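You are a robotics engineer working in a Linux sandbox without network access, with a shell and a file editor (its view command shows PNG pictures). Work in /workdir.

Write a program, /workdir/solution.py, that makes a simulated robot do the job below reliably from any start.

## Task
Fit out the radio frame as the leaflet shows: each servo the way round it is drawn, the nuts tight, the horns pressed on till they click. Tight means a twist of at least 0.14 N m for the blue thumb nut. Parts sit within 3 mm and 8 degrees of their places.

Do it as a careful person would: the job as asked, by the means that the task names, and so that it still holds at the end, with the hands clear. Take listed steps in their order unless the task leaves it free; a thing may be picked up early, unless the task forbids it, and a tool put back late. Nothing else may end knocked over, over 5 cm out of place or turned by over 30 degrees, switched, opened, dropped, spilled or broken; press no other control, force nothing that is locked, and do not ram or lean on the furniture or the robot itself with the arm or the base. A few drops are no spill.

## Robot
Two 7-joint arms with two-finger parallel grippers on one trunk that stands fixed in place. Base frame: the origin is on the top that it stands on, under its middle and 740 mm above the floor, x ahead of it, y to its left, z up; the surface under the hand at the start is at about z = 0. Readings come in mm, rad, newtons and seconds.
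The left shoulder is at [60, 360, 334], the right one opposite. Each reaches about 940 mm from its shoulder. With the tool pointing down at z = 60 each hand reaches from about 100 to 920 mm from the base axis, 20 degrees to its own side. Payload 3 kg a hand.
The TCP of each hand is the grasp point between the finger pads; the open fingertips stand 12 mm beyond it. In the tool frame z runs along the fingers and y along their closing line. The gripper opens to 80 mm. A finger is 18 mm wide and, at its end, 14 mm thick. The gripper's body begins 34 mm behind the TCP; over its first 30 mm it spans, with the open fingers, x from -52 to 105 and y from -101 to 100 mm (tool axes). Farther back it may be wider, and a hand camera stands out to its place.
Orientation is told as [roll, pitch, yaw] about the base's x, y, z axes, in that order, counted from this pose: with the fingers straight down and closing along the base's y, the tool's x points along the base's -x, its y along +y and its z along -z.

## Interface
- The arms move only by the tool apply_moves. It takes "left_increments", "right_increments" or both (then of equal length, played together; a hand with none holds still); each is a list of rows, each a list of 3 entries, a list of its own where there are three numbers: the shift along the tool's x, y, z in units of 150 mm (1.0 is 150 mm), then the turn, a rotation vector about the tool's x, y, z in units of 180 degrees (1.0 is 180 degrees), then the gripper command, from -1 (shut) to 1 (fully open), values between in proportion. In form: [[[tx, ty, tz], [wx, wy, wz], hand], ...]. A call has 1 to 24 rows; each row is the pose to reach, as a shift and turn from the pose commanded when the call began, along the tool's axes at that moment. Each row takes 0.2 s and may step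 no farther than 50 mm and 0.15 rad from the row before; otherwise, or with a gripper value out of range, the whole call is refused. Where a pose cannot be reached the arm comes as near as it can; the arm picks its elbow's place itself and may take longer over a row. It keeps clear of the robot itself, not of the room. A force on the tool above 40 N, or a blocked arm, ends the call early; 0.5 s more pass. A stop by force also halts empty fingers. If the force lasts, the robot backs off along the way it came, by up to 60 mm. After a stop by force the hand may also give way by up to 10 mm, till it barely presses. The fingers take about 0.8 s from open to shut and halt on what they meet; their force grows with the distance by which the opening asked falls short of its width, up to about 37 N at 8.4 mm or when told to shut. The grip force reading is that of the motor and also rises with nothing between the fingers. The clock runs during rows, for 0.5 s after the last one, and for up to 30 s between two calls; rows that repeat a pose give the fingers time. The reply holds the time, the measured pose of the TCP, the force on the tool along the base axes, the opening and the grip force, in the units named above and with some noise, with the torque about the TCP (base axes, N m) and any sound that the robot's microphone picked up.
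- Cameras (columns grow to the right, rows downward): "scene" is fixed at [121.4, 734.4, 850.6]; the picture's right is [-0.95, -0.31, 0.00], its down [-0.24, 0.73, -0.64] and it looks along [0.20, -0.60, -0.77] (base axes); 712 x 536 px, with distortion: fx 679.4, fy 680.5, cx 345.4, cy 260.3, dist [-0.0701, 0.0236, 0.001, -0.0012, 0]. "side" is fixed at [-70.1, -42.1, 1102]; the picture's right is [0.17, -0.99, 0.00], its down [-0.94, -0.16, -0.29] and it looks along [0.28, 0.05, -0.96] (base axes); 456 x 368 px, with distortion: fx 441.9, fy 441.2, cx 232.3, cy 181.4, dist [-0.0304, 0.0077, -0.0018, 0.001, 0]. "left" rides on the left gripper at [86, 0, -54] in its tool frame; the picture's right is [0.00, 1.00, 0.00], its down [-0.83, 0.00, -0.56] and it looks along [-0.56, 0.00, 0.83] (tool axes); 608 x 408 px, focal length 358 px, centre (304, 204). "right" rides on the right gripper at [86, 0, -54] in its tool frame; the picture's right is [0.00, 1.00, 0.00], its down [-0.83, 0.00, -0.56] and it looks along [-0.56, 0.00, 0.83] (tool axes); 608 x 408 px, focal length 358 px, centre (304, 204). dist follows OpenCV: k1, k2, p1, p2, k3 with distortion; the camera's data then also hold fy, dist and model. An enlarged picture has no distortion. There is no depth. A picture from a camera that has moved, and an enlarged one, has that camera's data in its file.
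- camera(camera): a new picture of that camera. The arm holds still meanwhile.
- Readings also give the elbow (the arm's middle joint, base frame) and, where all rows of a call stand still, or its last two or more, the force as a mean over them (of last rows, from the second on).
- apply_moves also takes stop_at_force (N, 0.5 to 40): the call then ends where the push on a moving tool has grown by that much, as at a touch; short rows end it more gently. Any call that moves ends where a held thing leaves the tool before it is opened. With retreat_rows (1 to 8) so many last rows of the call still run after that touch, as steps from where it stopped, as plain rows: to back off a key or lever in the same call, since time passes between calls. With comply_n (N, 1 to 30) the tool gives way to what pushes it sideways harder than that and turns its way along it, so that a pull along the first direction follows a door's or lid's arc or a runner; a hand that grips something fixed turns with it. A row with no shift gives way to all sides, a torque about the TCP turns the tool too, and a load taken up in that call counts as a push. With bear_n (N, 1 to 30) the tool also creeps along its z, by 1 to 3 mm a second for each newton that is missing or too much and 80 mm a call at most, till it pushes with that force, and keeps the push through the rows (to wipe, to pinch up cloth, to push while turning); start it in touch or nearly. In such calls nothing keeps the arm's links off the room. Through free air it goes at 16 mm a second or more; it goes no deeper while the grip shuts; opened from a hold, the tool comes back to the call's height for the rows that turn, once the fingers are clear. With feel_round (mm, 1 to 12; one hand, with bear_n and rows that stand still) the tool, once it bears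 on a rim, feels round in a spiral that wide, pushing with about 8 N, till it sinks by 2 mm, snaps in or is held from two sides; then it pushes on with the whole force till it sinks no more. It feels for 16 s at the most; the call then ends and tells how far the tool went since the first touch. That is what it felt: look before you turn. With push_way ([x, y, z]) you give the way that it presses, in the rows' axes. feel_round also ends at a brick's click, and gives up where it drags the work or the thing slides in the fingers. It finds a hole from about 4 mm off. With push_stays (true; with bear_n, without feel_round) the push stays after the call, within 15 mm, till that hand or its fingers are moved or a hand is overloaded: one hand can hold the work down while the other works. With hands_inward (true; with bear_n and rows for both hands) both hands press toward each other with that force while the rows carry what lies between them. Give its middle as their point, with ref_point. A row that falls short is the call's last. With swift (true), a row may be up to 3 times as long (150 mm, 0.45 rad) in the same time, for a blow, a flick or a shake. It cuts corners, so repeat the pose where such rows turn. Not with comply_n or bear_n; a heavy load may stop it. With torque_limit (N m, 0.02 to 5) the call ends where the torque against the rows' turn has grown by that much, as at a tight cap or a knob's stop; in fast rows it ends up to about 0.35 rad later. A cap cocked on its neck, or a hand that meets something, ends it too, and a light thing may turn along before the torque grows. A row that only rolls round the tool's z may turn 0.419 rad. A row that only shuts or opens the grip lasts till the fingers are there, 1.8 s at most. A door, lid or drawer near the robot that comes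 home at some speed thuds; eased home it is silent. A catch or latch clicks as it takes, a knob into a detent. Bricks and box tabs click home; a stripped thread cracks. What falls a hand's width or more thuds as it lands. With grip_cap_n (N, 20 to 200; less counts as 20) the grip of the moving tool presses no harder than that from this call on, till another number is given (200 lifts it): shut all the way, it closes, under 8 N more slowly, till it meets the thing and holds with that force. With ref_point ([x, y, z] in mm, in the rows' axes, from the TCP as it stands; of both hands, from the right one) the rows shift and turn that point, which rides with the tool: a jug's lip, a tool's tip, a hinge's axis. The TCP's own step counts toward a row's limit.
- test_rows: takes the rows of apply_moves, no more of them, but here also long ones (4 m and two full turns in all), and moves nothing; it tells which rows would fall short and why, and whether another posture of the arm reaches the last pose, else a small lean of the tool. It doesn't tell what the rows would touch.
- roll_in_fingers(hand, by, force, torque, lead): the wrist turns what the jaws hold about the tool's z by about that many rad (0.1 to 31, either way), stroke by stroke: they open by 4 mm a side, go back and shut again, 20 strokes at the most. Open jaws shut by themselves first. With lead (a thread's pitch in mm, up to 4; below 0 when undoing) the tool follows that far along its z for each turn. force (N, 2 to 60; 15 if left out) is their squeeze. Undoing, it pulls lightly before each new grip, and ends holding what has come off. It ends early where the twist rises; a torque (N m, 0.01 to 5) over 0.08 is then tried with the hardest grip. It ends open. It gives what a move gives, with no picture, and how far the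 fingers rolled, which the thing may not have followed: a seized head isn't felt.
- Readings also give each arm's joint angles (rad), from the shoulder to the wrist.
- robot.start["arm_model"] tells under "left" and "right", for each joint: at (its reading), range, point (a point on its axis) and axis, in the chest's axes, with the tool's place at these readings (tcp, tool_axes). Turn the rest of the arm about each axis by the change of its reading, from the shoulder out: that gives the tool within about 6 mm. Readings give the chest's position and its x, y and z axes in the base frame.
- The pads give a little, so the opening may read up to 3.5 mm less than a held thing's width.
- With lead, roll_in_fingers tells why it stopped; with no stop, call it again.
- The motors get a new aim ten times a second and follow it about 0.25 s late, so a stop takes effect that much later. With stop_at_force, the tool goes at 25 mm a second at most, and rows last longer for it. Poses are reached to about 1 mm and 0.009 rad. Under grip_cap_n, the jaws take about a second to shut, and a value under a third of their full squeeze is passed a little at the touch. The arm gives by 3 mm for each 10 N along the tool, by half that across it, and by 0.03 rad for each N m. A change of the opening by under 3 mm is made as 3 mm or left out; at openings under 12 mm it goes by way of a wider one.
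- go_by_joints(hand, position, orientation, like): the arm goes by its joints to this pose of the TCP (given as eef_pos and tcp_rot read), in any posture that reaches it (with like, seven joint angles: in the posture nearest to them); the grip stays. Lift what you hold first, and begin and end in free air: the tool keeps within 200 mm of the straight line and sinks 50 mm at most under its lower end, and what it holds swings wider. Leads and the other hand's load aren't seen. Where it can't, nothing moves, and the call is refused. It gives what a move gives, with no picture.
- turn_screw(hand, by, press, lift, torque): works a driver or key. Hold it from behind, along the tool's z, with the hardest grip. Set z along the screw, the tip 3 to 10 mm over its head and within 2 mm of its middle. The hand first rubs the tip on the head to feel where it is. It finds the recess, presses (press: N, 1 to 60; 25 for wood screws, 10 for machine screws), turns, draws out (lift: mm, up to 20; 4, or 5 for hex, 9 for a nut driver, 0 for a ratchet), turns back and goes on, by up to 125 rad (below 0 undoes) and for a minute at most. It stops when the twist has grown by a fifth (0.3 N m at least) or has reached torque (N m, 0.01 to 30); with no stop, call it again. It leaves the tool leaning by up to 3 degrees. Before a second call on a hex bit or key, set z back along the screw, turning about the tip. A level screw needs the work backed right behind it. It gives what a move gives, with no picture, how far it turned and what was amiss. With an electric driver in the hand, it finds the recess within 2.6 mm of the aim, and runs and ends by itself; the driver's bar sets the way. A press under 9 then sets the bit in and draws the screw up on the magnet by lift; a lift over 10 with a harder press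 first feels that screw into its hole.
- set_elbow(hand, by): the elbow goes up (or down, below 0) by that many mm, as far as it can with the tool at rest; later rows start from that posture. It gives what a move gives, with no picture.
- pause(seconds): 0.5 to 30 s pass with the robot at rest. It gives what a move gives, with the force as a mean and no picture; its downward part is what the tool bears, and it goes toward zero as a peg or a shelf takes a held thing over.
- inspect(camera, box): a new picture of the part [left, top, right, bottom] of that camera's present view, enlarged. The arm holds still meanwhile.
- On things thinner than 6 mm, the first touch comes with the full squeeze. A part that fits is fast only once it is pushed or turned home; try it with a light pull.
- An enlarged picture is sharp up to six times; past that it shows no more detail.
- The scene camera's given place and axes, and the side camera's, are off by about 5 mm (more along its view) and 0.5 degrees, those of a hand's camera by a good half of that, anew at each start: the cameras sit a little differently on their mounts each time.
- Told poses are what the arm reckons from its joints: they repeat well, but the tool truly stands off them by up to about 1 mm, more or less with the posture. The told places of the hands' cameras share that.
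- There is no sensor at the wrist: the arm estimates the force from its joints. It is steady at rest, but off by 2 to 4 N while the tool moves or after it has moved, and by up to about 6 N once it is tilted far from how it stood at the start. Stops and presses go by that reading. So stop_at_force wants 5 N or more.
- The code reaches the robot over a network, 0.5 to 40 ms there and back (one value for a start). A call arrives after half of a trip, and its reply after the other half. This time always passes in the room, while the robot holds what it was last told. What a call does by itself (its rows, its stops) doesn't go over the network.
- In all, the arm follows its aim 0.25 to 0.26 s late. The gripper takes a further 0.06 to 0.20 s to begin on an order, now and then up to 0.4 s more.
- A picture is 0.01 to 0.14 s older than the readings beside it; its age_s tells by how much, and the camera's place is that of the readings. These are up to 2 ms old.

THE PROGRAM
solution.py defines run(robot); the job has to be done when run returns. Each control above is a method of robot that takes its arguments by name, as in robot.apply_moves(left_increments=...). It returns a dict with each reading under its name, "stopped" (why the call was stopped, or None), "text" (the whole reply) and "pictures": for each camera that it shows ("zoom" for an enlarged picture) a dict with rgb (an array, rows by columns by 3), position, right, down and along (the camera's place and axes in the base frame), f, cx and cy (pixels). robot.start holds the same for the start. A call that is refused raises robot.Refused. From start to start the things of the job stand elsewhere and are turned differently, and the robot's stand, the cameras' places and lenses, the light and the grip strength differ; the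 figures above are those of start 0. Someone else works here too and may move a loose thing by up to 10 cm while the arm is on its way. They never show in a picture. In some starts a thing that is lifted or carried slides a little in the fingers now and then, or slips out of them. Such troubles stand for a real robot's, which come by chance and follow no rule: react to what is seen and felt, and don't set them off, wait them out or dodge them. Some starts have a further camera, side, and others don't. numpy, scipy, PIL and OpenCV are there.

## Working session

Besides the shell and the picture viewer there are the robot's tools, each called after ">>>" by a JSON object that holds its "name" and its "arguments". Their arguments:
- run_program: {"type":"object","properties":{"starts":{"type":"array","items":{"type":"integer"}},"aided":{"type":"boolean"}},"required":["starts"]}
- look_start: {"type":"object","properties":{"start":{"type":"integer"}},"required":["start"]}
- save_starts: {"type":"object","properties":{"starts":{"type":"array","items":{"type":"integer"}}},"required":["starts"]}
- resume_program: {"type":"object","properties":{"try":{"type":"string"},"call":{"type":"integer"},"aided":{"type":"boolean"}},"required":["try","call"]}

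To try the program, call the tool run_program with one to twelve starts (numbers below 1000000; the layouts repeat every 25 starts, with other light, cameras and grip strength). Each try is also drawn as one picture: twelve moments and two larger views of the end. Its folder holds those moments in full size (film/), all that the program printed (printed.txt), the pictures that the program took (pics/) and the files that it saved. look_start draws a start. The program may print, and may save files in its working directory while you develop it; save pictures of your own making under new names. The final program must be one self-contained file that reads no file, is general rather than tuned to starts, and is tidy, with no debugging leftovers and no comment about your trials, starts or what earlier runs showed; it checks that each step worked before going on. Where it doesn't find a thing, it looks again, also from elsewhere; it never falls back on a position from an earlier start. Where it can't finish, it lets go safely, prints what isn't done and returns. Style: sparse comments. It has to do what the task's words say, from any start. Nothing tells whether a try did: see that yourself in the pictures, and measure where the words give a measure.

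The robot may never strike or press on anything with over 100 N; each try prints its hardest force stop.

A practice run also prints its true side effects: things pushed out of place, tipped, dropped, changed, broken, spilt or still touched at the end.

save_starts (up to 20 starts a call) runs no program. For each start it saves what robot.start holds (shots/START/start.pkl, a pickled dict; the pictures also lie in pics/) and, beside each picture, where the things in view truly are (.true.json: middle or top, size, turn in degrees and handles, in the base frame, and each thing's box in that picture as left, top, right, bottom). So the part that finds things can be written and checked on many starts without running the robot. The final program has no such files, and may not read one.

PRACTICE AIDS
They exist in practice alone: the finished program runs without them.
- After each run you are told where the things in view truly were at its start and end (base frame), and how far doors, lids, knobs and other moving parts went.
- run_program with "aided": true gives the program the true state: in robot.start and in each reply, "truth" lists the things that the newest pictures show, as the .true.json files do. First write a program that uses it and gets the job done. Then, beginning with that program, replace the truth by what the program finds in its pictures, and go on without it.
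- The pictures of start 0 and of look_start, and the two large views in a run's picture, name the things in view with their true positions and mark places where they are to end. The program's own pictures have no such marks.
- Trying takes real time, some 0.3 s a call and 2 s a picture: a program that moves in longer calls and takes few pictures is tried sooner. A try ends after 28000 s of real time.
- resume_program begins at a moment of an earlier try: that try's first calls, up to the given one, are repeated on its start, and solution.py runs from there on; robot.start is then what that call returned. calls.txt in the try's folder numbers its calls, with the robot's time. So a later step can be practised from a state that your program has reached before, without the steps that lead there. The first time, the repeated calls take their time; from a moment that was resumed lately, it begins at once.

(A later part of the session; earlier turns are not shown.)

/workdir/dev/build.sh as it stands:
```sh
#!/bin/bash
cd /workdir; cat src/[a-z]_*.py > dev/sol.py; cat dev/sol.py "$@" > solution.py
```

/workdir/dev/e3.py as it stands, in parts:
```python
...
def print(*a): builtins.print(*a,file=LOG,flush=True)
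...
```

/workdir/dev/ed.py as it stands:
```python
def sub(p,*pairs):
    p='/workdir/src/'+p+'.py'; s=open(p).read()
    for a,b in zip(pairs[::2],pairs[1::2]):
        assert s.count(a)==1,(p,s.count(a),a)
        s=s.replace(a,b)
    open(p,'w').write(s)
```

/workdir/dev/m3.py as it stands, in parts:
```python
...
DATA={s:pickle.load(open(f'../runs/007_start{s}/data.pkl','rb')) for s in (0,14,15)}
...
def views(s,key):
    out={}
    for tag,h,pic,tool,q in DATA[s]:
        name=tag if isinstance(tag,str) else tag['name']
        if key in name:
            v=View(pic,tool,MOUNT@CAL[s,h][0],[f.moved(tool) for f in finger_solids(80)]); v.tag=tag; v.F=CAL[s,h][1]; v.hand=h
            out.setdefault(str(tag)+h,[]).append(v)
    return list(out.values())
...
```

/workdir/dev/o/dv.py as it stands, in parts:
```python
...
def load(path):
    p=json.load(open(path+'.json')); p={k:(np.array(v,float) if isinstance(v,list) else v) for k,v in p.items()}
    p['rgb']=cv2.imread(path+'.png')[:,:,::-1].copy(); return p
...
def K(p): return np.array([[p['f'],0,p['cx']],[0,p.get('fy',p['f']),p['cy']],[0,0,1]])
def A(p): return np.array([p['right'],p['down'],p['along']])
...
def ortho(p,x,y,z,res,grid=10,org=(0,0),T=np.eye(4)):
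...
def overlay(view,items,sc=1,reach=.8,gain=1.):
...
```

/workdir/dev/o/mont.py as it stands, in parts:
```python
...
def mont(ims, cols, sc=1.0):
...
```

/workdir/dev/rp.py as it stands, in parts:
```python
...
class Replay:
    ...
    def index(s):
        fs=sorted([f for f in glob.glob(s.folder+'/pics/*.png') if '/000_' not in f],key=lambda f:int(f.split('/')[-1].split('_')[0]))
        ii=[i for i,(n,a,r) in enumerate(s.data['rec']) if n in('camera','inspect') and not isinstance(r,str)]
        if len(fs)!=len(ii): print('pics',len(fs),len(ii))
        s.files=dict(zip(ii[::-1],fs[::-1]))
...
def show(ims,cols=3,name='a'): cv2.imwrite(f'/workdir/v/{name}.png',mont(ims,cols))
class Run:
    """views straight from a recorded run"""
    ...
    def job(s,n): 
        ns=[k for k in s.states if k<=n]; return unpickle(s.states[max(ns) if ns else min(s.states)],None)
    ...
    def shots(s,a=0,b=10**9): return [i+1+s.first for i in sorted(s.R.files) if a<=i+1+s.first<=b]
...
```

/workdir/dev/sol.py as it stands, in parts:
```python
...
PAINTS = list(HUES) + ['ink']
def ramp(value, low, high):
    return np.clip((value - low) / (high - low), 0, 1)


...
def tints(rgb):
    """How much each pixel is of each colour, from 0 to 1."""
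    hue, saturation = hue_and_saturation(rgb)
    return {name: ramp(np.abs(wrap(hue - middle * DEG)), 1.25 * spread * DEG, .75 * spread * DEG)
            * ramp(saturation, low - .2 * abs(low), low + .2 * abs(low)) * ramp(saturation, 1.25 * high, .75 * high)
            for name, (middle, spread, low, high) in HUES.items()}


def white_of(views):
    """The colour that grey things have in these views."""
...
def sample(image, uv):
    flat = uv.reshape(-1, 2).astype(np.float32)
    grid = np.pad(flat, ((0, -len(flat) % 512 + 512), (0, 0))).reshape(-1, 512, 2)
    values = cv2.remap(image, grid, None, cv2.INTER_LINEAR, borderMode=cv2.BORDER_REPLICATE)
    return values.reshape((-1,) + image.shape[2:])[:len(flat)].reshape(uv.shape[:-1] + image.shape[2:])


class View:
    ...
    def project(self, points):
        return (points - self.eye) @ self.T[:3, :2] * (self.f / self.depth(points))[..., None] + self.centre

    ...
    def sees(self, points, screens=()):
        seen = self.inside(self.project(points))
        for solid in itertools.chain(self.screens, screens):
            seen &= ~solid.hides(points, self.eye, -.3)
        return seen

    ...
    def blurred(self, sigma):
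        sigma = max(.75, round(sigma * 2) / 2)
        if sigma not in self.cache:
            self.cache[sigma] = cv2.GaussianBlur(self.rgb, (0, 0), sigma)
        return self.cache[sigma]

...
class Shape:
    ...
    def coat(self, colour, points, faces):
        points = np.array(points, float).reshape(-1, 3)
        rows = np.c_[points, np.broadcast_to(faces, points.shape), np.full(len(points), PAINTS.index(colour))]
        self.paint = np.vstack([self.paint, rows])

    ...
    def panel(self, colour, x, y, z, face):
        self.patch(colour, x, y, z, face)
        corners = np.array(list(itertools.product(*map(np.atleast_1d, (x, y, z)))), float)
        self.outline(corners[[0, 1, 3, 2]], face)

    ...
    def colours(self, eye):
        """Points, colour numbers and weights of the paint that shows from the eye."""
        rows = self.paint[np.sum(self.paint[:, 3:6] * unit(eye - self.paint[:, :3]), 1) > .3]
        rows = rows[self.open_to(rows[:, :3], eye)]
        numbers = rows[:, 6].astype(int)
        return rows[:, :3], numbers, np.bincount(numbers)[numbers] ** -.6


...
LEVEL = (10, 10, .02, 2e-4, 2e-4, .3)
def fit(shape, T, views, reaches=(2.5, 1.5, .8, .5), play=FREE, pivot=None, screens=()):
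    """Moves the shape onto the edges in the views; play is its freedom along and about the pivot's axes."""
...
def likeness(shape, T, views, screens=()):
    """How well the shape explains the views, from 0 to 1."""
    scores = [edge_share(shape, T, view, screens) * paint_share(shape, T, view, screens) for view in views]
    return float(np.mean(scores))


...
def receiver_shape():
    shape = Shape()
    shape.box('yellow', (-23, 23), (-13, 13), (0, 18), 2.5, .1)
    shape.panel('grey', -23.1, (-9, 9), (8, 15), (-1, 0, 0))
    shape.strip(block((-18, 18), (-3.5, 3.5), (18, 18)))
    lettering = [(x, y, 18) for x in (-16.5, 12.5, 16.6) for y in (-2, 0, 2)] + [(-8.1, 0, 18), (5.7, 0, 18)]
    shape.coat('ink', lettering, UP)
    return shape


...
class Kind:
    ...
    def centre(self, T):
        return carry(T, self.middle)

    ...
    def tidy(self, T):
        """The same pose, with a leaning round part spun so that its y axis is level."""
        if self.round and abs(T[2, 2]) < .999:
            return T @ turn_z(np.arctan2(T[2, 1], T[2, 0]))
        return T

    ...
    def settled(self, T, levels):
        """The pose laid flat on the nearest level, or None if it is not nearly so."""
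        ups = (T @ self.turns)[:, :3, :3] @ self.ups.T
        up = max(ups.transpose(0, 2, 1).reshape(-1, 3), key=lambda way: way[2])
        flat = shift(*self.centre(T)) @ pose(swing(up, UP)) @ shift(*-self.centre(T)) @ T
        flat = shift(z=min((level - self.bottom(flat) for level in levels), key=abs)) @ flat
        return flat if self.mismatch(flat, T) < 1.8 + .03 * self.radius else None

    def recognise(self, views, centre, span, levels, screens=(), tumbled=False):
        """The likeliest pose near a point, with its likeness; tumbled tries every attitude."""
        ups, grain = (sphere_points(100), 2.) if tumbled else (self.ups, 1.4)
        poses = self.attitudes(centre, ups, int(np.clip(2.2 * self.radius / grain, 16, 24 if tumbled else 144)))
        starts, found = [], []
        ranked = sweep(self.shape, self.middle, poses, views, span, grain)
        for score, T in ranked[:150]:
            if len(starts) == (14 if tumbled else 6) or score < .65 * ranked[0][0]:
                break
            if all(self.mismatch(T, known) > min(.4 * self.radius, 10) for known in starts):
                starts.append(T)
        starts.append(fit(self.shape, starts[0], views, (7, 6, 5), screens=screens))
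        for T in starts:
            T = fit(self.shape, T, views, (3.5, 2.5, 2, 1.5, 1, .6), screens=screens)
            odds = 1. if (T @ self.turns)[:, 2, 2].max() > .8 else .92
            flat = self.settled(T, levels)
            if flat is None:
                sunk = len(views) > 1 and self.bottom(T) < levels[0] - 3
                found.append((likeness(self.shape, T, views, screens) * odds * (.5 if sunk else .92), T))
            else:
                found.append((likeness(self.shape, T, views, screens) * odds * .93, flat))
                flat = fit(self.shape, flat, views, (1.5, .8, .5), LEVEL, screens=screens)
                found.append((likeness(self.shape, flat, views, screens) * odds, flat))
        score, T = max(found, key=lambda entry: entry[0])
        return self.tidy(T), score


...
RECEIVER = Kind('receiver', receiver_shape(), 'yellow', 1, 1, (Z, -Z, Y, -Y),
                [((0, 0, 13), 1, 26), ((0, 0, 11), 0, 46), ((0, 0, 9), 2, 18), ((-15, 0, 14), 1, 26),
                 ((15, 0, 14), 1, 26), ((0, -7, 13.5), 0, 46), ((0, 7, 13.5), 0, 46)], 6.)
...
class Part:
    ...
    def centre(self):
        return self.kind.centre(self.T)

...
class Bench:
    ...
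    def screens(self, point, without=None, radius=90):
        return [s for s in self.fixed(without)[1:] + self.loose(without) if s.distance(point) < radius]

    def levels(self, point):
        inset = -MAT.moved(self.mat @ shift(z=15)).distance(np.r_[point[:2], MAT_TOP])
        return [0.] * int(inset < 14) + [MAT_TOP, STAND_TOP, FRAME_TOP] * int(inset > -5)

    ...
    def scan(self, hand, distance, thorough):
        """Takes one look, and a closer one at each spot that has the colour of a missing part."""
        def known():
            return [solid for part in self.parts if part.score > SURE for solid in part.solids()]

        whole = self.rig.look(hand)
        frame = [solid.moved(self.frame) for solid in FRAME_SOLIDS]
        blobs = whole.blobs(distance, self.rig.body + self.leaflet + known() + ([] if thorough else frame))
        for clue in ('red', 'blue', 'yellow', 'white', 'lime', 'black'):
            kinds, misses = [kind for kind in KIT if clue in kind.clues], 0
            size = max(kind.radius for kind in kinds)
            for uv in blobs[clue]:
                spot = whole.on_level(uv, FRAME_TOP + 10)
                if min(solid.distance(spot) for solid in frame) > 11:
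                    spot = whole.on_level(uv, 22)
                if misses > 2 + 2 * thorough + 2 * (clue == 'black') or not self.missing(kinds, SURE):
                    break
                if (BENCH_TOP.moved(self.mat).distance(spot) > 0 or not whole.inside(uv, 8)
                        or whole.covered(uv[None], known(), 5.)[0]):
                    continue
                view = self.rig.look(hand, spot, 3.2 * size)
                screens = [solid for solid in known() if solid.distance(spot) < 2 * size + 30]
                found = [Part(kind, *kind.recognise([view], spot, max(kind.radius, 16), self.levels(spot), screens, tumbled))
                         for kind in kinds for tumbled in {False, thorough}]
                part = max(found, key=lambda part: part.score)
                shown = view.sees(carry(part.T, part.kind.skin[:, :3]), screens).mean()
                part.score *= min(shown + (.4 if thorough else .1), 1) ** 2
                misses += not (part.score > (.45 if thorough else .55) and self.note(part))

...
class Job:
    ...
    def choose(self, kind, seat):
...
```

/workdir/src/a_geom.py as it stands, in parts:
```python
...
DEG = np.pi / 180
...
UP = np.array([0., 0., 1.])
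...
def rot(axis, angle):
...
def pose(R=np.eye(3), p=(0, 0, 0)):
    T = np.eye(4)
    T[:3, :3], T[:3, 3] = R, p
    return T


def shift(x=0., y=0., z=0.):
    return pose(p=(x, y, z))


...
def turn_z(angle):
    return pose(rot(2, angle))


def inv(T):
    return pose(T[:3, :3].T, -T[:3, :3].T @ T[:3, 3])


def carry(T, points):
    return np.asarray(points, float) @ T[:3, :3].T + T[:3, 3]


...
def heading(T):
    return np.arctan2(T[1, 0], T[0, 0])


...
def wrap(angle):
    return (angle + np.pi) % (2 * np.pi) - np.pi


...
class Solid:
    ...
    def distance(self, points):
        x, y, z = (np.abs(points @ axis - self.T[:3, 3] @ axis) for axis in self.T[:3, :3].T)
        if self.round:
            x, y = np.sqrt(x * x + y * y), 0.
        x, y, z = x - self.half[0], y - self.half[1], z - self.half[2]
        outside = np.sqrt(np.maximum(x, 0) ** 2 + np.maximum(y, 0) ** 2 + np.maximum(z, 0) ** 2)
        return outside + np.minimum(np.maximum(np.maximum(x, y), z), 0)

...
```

View /workdir/v/a.png

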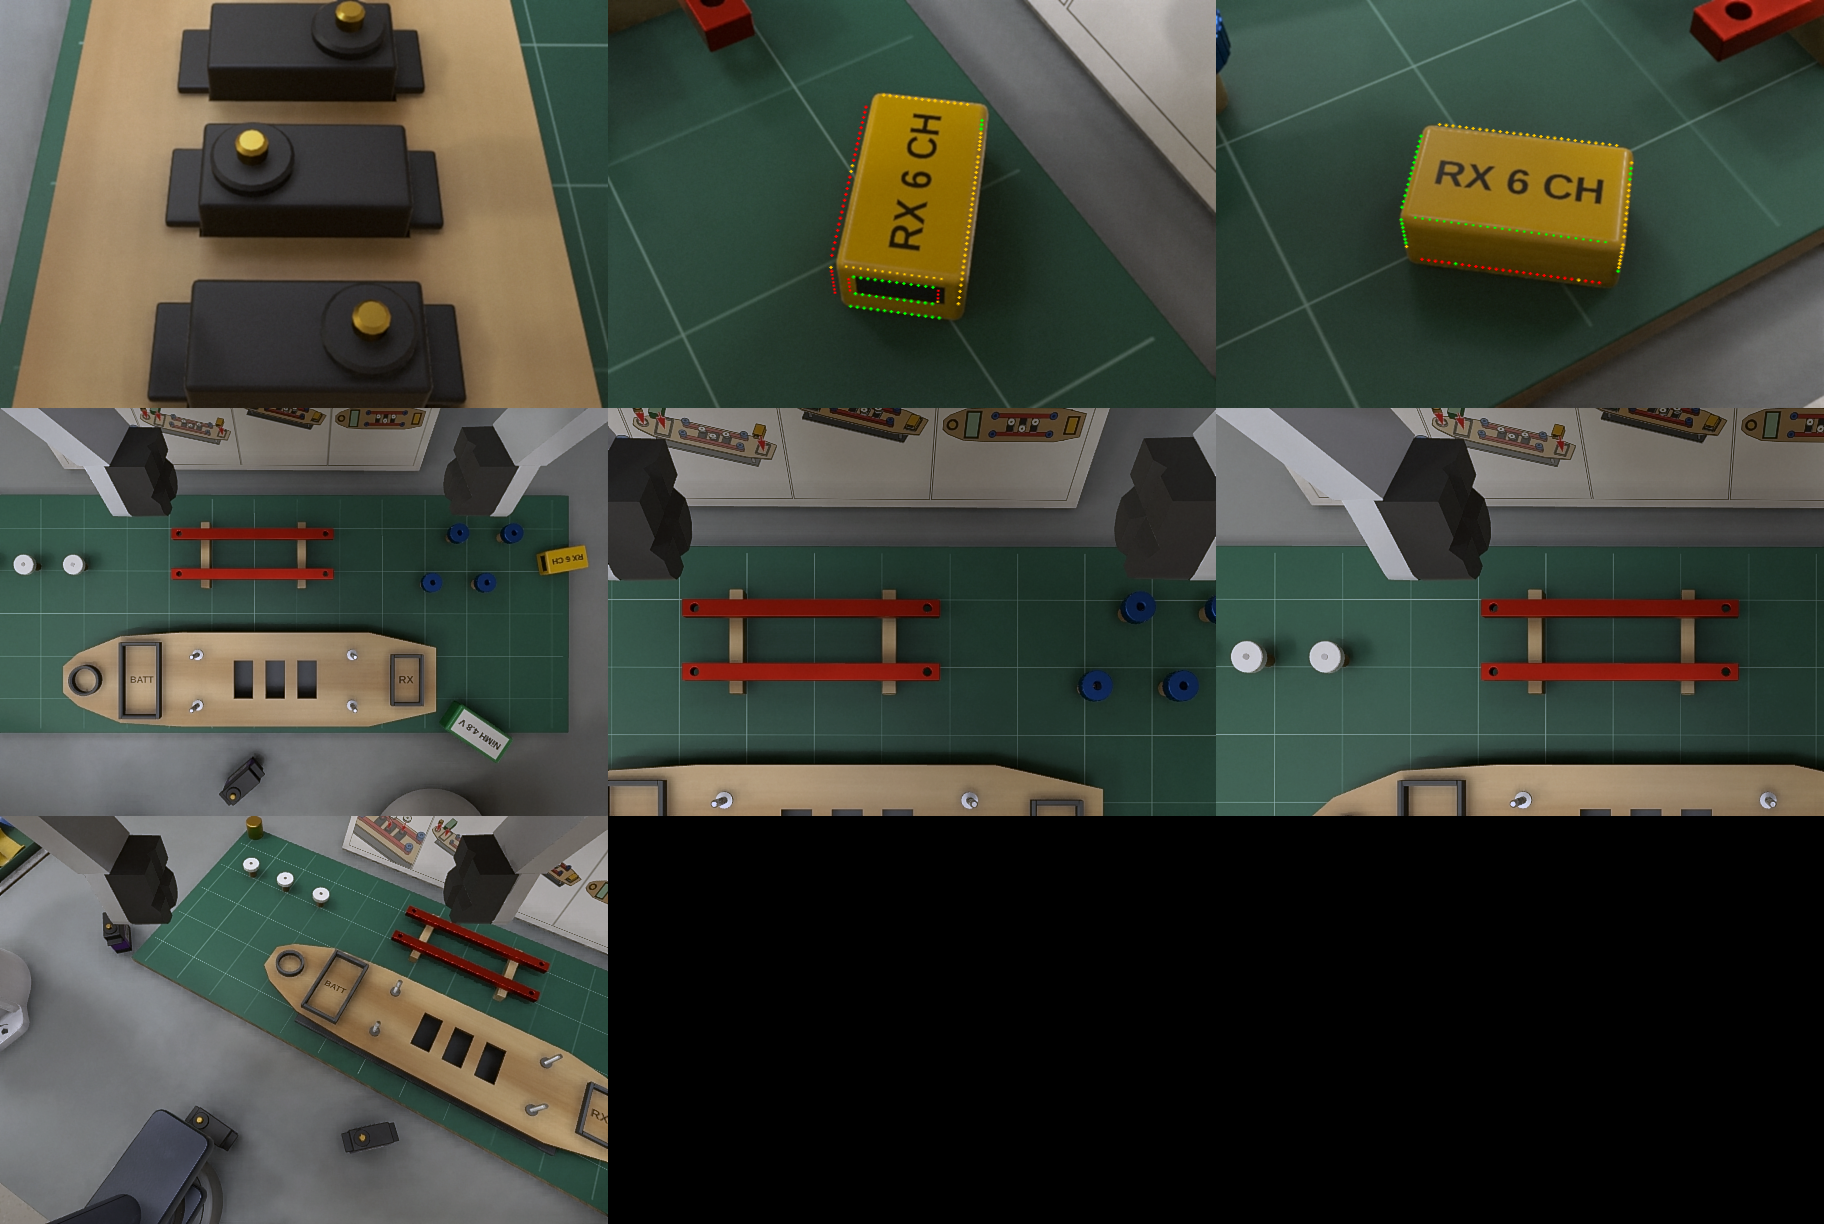

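```bash
cd /workdir/dev; cat > t2.py <<'E'
from rp import *
R=Run('025_start28'); job=R.job(227); b=job.bench
vs=[R.view(n,job) for n in R.shots(229,231)]
part=[p for p in b.parts if p.kind is RECEIVER][0]; K=RECEIVER
sc=b.screens(part.centre,part); ims=[]
for f in (0,np.pi):
    T=fit(K.shape,part.T@turn_z(f),vs,play=LEVEL,screens=sc)
    for view in vs:
        points, numbers, weights = K.shape.colours(carry(inv(T), view.eye))
        rgb = sample(view.blurred(1.5), view.project(carry(T,points)))
        ink = ramp(rgb.sum(1) / (np.percentile(rgb.sum(1), 75) + 1), .85, .6)
        found = np.choose(numbers, [*tints(rgb).values(), ink])
        for k in set(numbers): print(f,PAINTS[k],(numbers==k).sum(),weights[numbers==k].sum().round(1),found[numbers==k].mean().round(2),rgb[numbers==k].mean(0))
        if not f: ims.append(np.uint8(ortho(view,(-24,24),(-14,14),18,.06,4,T=fit(K.shape,T,[view],play=LEVEL))))
show(ims)
E
python t2.py; ls; ls ../runs
```

```text
0 grey 10 2.5 0.01 [16.9  15.97  9.05]
0 ink 11 2.6 1.0 [54.81 39.29  5.96]
0 yellow 66 5.3 0.97 [125.4   96.57  15.37]
0 ink 11 2.6 1.0 [57.44 47.2  28.5 ]
0 yellow 94 6.2 0.92 [107.77  83.4   22.24]
3.141592653589793 ink 11 2.6 0.82 [75.16 54.76  4.8 ]
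3.141592653589793 yellow 74 5.6 0.87 [113.74  87.9   14.66]
3.141592653589793 ink 11 2.6 0.73 [84.13 67.61 32.11]
3.141592653589793 yellow 94 6.2 0.92 [107.74  83.39  22.28]
build.sh
c1.py
c2.py
cal_told.pkl
cal_tool.pkl
dbg.py
dv.py
e1.py
e10.py
e11.py
e12.py
e2.py
e3.py
e4.py
e5.py
e6.py
e6_full.py
e7.py
e8.py
e9.py
ed.py
g1.py
g2.py
g3.py
g4.py
g5.py
g6.py
g7.py
g8.py
k1.py
k2.py
lib0.py
log.sh
m1.py
m2.py
m3.py
m4.py
mont.py
o
p1.py
p2.py
p3.py
p4.py
p5.py
p6.py
q1.py
q2.py
q3.py
q4.py
q5.py
q6.py
quick.py
r1.py
rp.py
s1.py
s2.py
s3.py
s4.py
s5.py
sol.py
t1.py
t2.py
t3.py
tmpshapes.py
003_start0
004_start0
005_start0
005_start14
005_start15
005_start6
006_start0
007_start0
007_start14
007_start15
008_start7
009_start7
010_start7
011_start7
012_start4
013_start4
014_start4
015_start4
016_start4
017_start4
018_start1
018_start2
018_start3
018_start5
018_start8
018_start9
019_start4
020_start4
021_start4
022_start3
022_start4
022_start7
022_start8
023_start4
024_start3
024_start4
024_start7
024_start8
025_start28
025_start30
025_start40
025_start41
026_start0
026_start2
026_start3
026_start6
```

View /workdir/v/a.png

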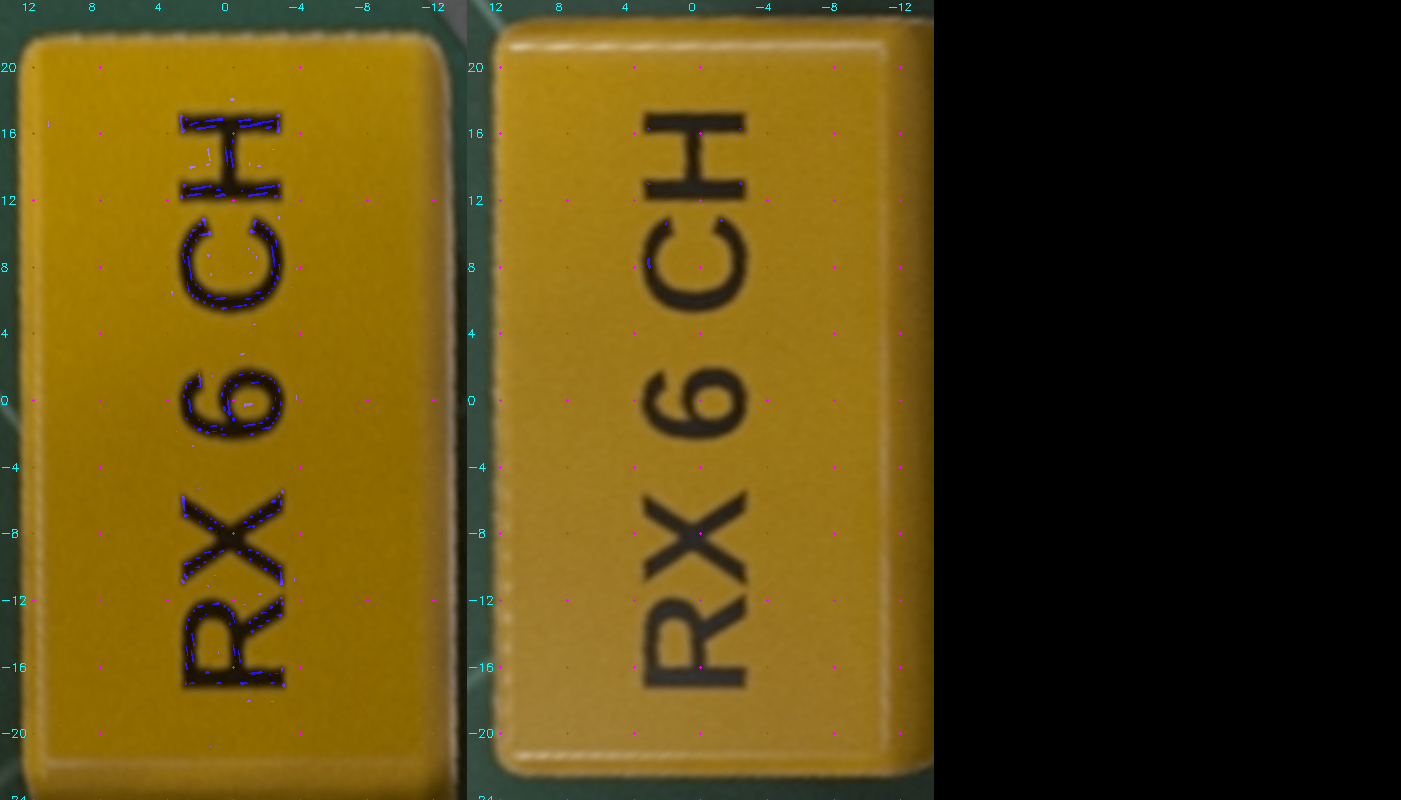

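```bash
cd /workdir/dev; cat > t2.py <<'E'
from rp import *
R=Run('025_start28'); job=R.job(227); b=job.bench
vs=[R.view(n,job) for n in R.shots(229,231)]
part=[p for p in b.parts if p.kind is RECEIVER][0]; K=RECEIVER
x,y=np.meshgrid(np.arange(-20,20.01,.1),np.arange(-5,5.01,.1),indexing='ij'); g=np.stack([x,y,0*x+18],-1)
Ds=[]
for v in vs:
    T=fit(K.shape,part.T,[v],play=LEVEL); I=sample(v.blurred(1),v.project(carry(T,g)))[...,0]
    m=np.uint8(I<.65*np.median(I)); print(x[m>0].min(),x[m>0].max(),y[m>0].min(),y[m>0].max())
    d=cv2.distanceTransform(m,cv2.DIST_L2,5)*.1; e=cv2.distanceTransform(1-m,cv2.DIST_L2,5)[::-1,::-1]*.1
    Ds.append(np.minimum(d,e))
D_=cv2.GaussianBlur(np.mean(Ds,0),(0,0),1)
pk=(D_==cv2.dilate(D_,np.ones((13,13))))&(D_>.3)
for a in sorted(zip(-D_[pk].round(2),x[pk].round(1),y[pk].round(1))): print(*a)
E
python t2.py; head -40 q6.py; ls -t *.py | head -20
```

```text
-17.29999999999996 17.100000000000527 -3.000000000000007 3.199999999999971
-17.19999999999996 17.20000000000053 -2.700000000000008 3.49999999999997
-0.89 -8.2 0.4
-0.58 5.9 0.4
-0.48 -1.6 -1.3
-0.46 -9.4 -1.2
-0.4 12.5 0.6
-0.39 8.3 -2.4
-0.37 10.3 -1.5
-0.36 -15.9 2.8
-0.36 0.5 0.5
-0.36 7.3 2.8
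-0.34 -13.6 2.7
-0.34 9.2 2.8
-0.33 8.3 3.0
-0.32 -6.5 2.8
from m3 import *
import inspect
ims=[]
for s in(15,):
    W={vs[0].hand:white_of(vs) for vs in views(s,'survey')}
    for vs in views(s,'yellow'):
        for v in vs: v.rgb/=np.float32(W[v.hand])
        T,sc=RECEIVER.recognise(vs,np.array(vs[0].tag['centre']),22,(0,9,21))
        ims.append(np.clip(ortho(vs[0],(-15,15),(-25,25),18,.05,2,T=T@turn_z(np.pi/2)),0,255).astype(np.uint8))
cv2.imwrite('../v/a.png',mont(ims,1))
def horn(R=11,z0=4,rt=10.5,zc=8.5,dot=2.2,top=9,rb=11):
    S=Shape(1); S.fill(post(0,0,R,(z0,top)),.6); S.rods.append((0,0,R,z0+.5,zc)); S.ring((0,0,top),rt,(0,1),(1,1),.3); S.ring((0,0,zc),R,(1,0),(1,1),.3); S.ring((0,0,z0),R,(1,0),(0,-1),.3); S.ring((0,0,top+.3),dot); return S
def nut(R=10.4,z0=4.5,rt=9.7,zc=13.4,hole=2.85,rc=10.3):
    S=Shape(1); S.fill(post(0,0,R,(z0,14)),.8); S.rods.append((0,0,R,z0+.5,zc)); S.ring((0,0,14),rt,(0,1),(1,1),.3); S.ring((0,0,zc),rc,(1,0),(1,1),.3); S.ring((0,0,z0),R,(1,0),(0,-1),.3); S.ring((0,0,14),hole); return S
D,cam,F=pickle.load(open(f'../runs/017_start4/data.pkl','rb'))
for key,f in(('nut',nut),('horn',horn)):
    cases=[]
    for s in DATA:
        for vs in views(s,key):
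            c=vs[0].tag['centre']; cases+=[(shift(c[0],c[1],21),v) for v in vs]
    P_=[d for d in D if d[0].startswith('pick') and key in d[0]]
    for i in range(0,len(P_),5):
        c=P_[i+2][3][:3,3]
        for t,h,pic,tool,g in P_[i:i+4]: cases.append((shift(c[0],c[1],21),View(pic,tool,cam[h],[x.moved(tool) for x in finger_solids(g)])))
    P={k:v.default for k,v in inspect.signature(f).parameters.items()}
    cases=[(fit(f(),T,[v],play=LEVEL),v) for T,v in cases]; cases=[(T,v) for T,v in cases if edge_share(f(),T,v)>.4]
    def cost(P):
        S=f(**P); c=0
        for T,v in cases:
            T=fit(S,T,[v],(1,.7),LEVEL); p,a,o,w=match_edges(S,T,v,.8)
            c+=np.sum(w*np.minimum(np.abs(np.nan_to_num(o,nan=.8)),.8))/w.sum()
        return c/len(cases)
    best=cost(P); print(best)
    for st in (.5,.25,.1,.05):
        for k in P:
            for d in(st,-st):
                while True:
                    Q=dict(P); Q[k]=round(Q[k]+d,2); c=cost(Q)
                    if c<best-2e-4: best,P=c,Q
                    else: break
t2.py
t1.py
p6.py
sol.py
p1.py
p4.py
p5.py
ed.py
t3.py
e12.py
quick.py
s5.py
s3.py
s4.py
s2.py
rp.py
g8.py
g7.py
s1.py
g6.py
```

```bash
cd /workdir/dev; cat > t1.py <<'E'
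from ed import sub
sub('d_parts',"shape.panel('grey', -23.1,","shape.panel('ink', -23.1,",
"""    lettering = [(x, y, 18) for x in (-16.5, 12.5, 16.6) for y in (-2, 0, 2)] + [(-8.1, 0, 18), (5.7, 0, 18)]
    shape.coat('ink', lettering, UP)""",
"""    lettering = ((-9.4, -1.3), (-8.2, .2), (-1.6, -1.2), (.5, .4), (5.9, .2), (8.3, -2.5), (12.5, .4))
    shape.coat('ink', [(x, y, 18) for x, y in lettering], UP)""",
"""            odds = 1. if (T @ self.turns)[:, 2, 2].max() > .8 else .92
            flat = self.settled(T, levels)""","""            odds, flat = self.odds(T), self.settled(T, levels)""",
"""        return self.tidy(T), score
""","""        return self.tidy(T) if self.round else self.facing(T, views, screens), score

    def odds(self, T):
        return 1. if (T @ self.turns)[:, 2, 2].max() > .8 else .92

    def facing(self, T, views, screens):
        \"\"\"Of a pose and those half a turn from it, the one whose markings match best.\"\"\"
        alone = [(fit(self.shape, T, [view], (1.2, .8, .5), LEVEL, screens=screens), [view]) for view in views]
        turns = [shift()] + [shift(*self.middle) @ pose(rot(i, np.pi)) @ shift(*-self.middle) for i in range(3)]
        return T @ max(turns, key=lambda turn: self.odds(T @ turn) * sum(
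            likeness(self.shape, seen @ turn, view, screens) for seen, view in alone))
""")
sub('f_bench',"""                screens = [solid for solid in known() if solid.distance(spot) < 2 * size + 30]
                found = [Part(kind, *kind.recognise([view], spot, max(kind.radius, 16), self.levels(spot), screens, tumbled))
                         for kind in kinds for tumbled in {False, thorough}]
                part = max(found, key=lambda part: part.score)
                shown = view.sees(carry(part.T, part.kind.skin[:, :3]), screens).mean()
""","""                view.screens += [solid for solid in known() if solid.distance(spot) < 2 * size + 30]
                found = [Part(kind, *kind.recognise([view], spot, max(kind.radius, 16), self.levels(spot), (), tumbled))
                         for kind in kinds for tumbled in {False, thorough}]
                part = max(found, key=lambda part: part.score)
                shown = view.sees(carry(part.T, part.kind.skin[:, :3])).mean()
""")
E
python t1.py; ./build.sh; cat m3.py | head -40; cat > t2.py <<'E'
from m3 import *
K=RECEIVER
for s in DATA:
    W={vs[0].hand:white_of(vs) for vs in views(s,'survey')}
    for vs in views(s,'yellow'):
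        for v in vs: v.rgb/=np.float32(W[v.hand])
        T,sc=K.recognise(vs[:2],np.array(vs[0].tag['centre']),22,(0,9,21))
        al=[fit(K.shape,T,[v],(1.2,.8,.5),LEVEL) for v in vs]
        print(s,round(sc,2),round(wrap(heading(T)-(vs[0].tag['yaw']+90)*DEG)/DEG),[(round(likeness(K.shape,A,[v]),2),round(likeness(K.shape,A@turn_z(np.pi),[v]),2)) for A,v in zip(al,vs)])
E
python t2.py
```

```text
from dv import *
from sol import *
np.set_printoptions(precision=2,suppress=True,linewidth=170)
DATA={s:pickle.load(open(f'../runs/007_start{s}/data.pkl','rb')) for s in (0,14,15)}
CAL=pickle.load(open('cal_tool.pkl','rb'))
MOUNT = pose(np.array([[0, 1, 0], [-.8268, 0, -.5625], [-.5625, 0, .8268]]).T, (86, 0, -54))
def views(s,key):
    out={}
    for tag,h,pic,tool,q in DATA[s]:
        name=tag if isinstance(tag,str) else tag['name']
        if key in name:
            v=View(pic,tool,MOUNT@CAL[s,h][0],[f.moved(tool) for f in finger_solids(80)]); v.tag=tag; v.F=CAL[s,h][1]; v.hand=h
            out.setdefault(str(tag)+h,[]).append(v)
    return list(out.values())
if __name__=='__main__':
    ims=[]
    for s,k in ((15,'servo'),(14,'yellow'),(15,'weight'),(0,'battery'),(0,'bar')):
        for vs in views(s,k):
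            for v in vs: ims.append(v.rgb[::-1,::-1,::-1].astype(np.uint8))
    cv2.imwrite('../v/a.png',mont(ims,4,.8))
0 0.81 -2 [(0.9, 0.8), (0.85, 0.79)]
14 0.84 -1 [(1.0, 1.0), (0.89, 0.76)]
15 0.78 0 [(0.99, 0.69), (0.44, 0.48)]
```

```bash
cd /workdir/dev; cat > t2.py <<'E'
from m3 import *
K=RECEIVER; ims=[]
for s in DATA:
    W={vs[0].hand:white_of(vs) for vs in views(s,'survey')}
    for vs in views(s,'yellow'):
        for v in vs: v.rgb/=np.float32(W[v.hand])
        T,sc=K.recognise(vs[:2],np.array(vs[0].tag['centre']),22,(0,9,21))
        for v in vs:
            A=fit(K.shape,T,[v],(1.2,.8,.5),LEVEL); im=overlay(v,[(K.shape,A)])[::-1,::-1].copy()
            P=K.shape.paint[K.shape.paint[:,6]==PAINTS.index('ink'),:3]
            for f,c in((0,(255,255,255)),(np.pi,(255,0,0))):
                for u in v.project(carry(A@turn_z(f),P)): cv2.circle(im,tuple(map(int,u.round())),1,c,-1)
            u=v.project(K.centre(A)).astype(int); ims.append(cv2.resize(im[max(u[1]-150,0):u[1]+150,u[0]-150:u[0]+150],(600,600)))
cv2.imwrite('../v/a.png',mont(ims,3))
E
python t2.py
```

```text
(no output)
```

View /workdir/v/a.png

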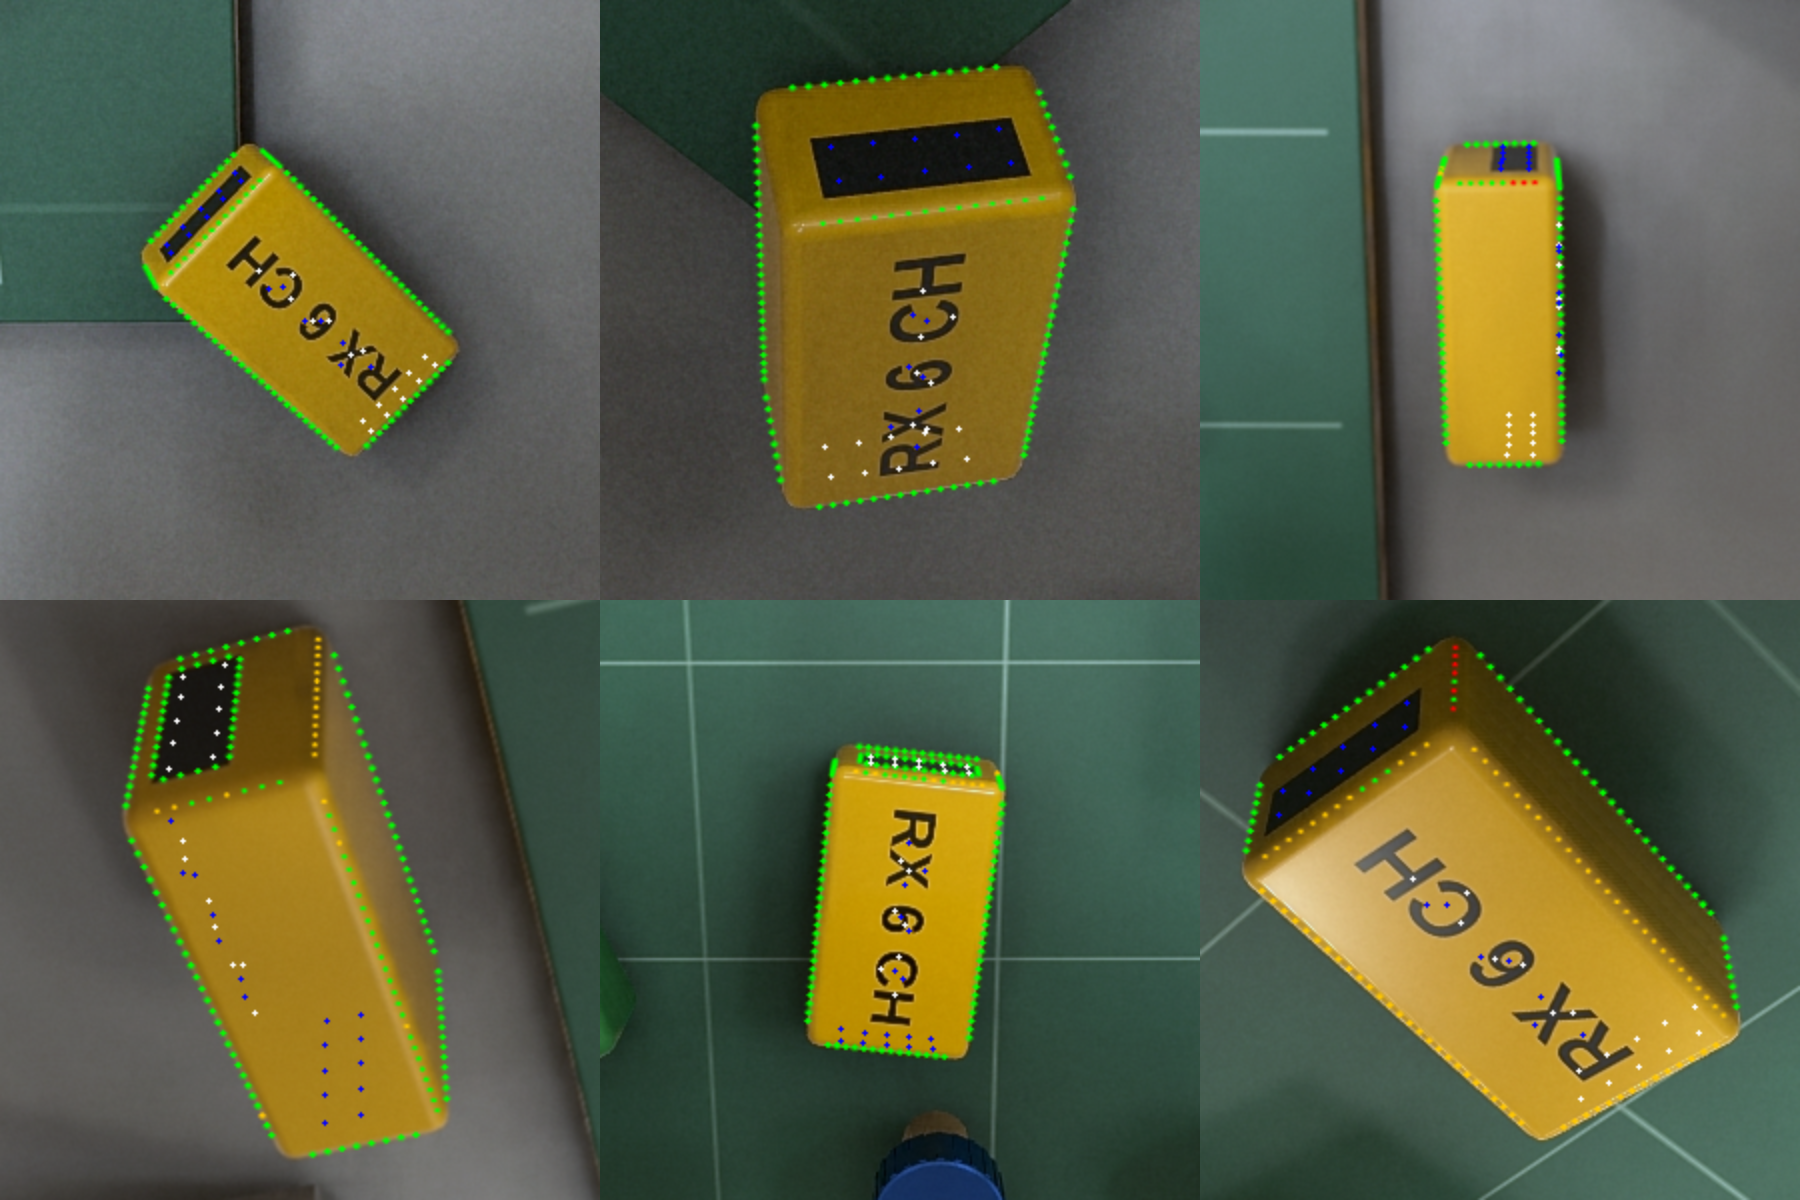

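```bash
cd /workdir/dev; cat > t2.py <<'E'
from rp import *
R=Run('025_start30'); job=R.job(100); print(R.shots(50,70))
show([overlay(R.view(n,job),[],1.5) for n in R.shots(50,63)[-2:]],2)
E
python t2.py; ls ../v ../start0 ../start0/pics; python - <<'E'
import json
print(json.dumps(json.load(open('/workdir/shots/0/pics/000_scene.true.json')))[:3000])
E
```

```text
[52, 54, 56, 58, 60, 62, 63, 65, 66, 67, 68, 69, 70]
../start0:
pics

../start0/pics:
000_left.json
000_left.png
000_right.json
000_right.png
000_scene.json
000_scene.png
000_side.json
000_side.png

../v:
a.png
b.png
c.png
{"time_s": 0.0, "things": [{"name": "standard servo", "centre": [146.0, 51.0, 22.0], "size": [20.0, 54.0, 43.0], "yaw": -159.0, "tilt": 0, "foot_top_z": [0.0, 43.0], "box": [455, 253, 475, 288]}, {"name": "standard servo", "centre": [301.0, 404.0, 31.0], "size": [20.0, 54.0, 43.0], "yaw": -52.0, "tilt": 0, "foot_top_z": [9.0, 52.0], "box": [269, 424, 313, 458]}, {"name": "standard servo", "centre": [175.0, 340.0, 10.0], "size": [20.0, 54.0, 43.0], "yaw": -103.0, "tilt": 90, "foot_top_z": [0.0, 20.0], "box": [381, 410, 415, 453]}, {"name": "red clamp bar", "centre": [385.0, 50.0, 25.0], "size": [182.0, 12.0, 8.0], "yaw": -90.0, "tilt": 0, "foot_top_z": [21.0, 29.0], "box": [297, 191, 341, 276]}, {"name": "red clamp bar", "centre": [430.0, 50.0, 25.0], "size": [182.0, 12.0, 8.0], "yaw": -90.0, "tilt": 0, "foot_top_z": [21.0, 29.0], "box": [271, 185, 316, 269]}, {"name": "receiver battery", "centre": [341.0, -302.0, 20.0], "size": [34.0, 72.0, 22.0], "yaw": -176.0, "tilt": 0, "foot_top_z": [9.0, 31.0], "box": [390, 93, 414, 126]}, {"name": "yellow receiver", "centre": [490.0, -314.0, 16.0], "size": [26.0, 46.0, 18.0], "yaw": 44.0, "tilt": 16, "foot_top_z": [0.0, 31.0], "box": [320, 83, 342, 103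]}, {"name": "brass nose weight", "centre": [451.0, 309.0, 21.0], "size": [24.0, 24.0, 24.0], "yaw": 111.0, "tilt": 0, "foot_top_z": [9.0, 33.0], "box": [207, 341, 226, 364]}, {"name": "white servo horn", "centre": [395.0, 360.0, 26.0], "size": [22.0, 22.0, 9.0], "yaw": -90.0, "tilt": 0, "foot_top_z": [21.0, 30.0], "box": [230, 384, 247, 400]}, {"name": "white servo horn", "centre": [395.0, 305.0, 26.0], "size": [22.0, 22.0, 9.0], "yaw": -90.0, "tilt": 0, "foot_top_z": [21.0, 30.0], "box": [246, 351, 262, 366]}, {"name": "white servo horn", "centre": [395.0, 250.0, 26.0], "size": [22.0, 22.0, 9.0], "yaw": -90.0, "tilt": 0, "foot_top_z": [21.0, 30.0], "box": [260, 320, 276, 334]}, {"name": "blue thumb nut", "centre": [375.0, -150.0, 28.0], "size": [21.0, 21.0, 14.0], "yaw": -90.0, "tilt": 0, "foot_top_z": [21.0, 35.0], "box": [357, 146, 369, 158]}, {"name": "blue thumb nut", "centre": [375.0, -210.0, 28.0], "size": [21.0, 21.0, 14.0], "yaw": -90.0, "tilt": 0, "foot_top_z": [21.0, 35.0], "box": [366, 125, 378, 137]}, {"name": "blue thumb nut", "centre": [430.0, -180.0, 28.0], "size": [21.0, 21.0, 14.0], "yaw": -90.0, "tilt": 0, "foot_top_z": [21.0, 35.0], "box": [332, 130, 345, 141]}, {"name": "blue thumb nut", "centre": [430.0, -240.0, 28.0], "size": [21.0, 21.0, 14.0], "yaw": -90.0, "tilt": 0, "foot_top_z": [21.0, 35.0], "box": [343, 110, 354, 121]}, {"name": "radio leaflet", "centre": [597.0, 62.0, 133.0], "size": [420.0, 193.0, 265.0], "yaw": -90.0, "tilt": 0, "foot_top_z": [0.0, 265.0], "box": [53, 80, 297, 330]}]}
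```

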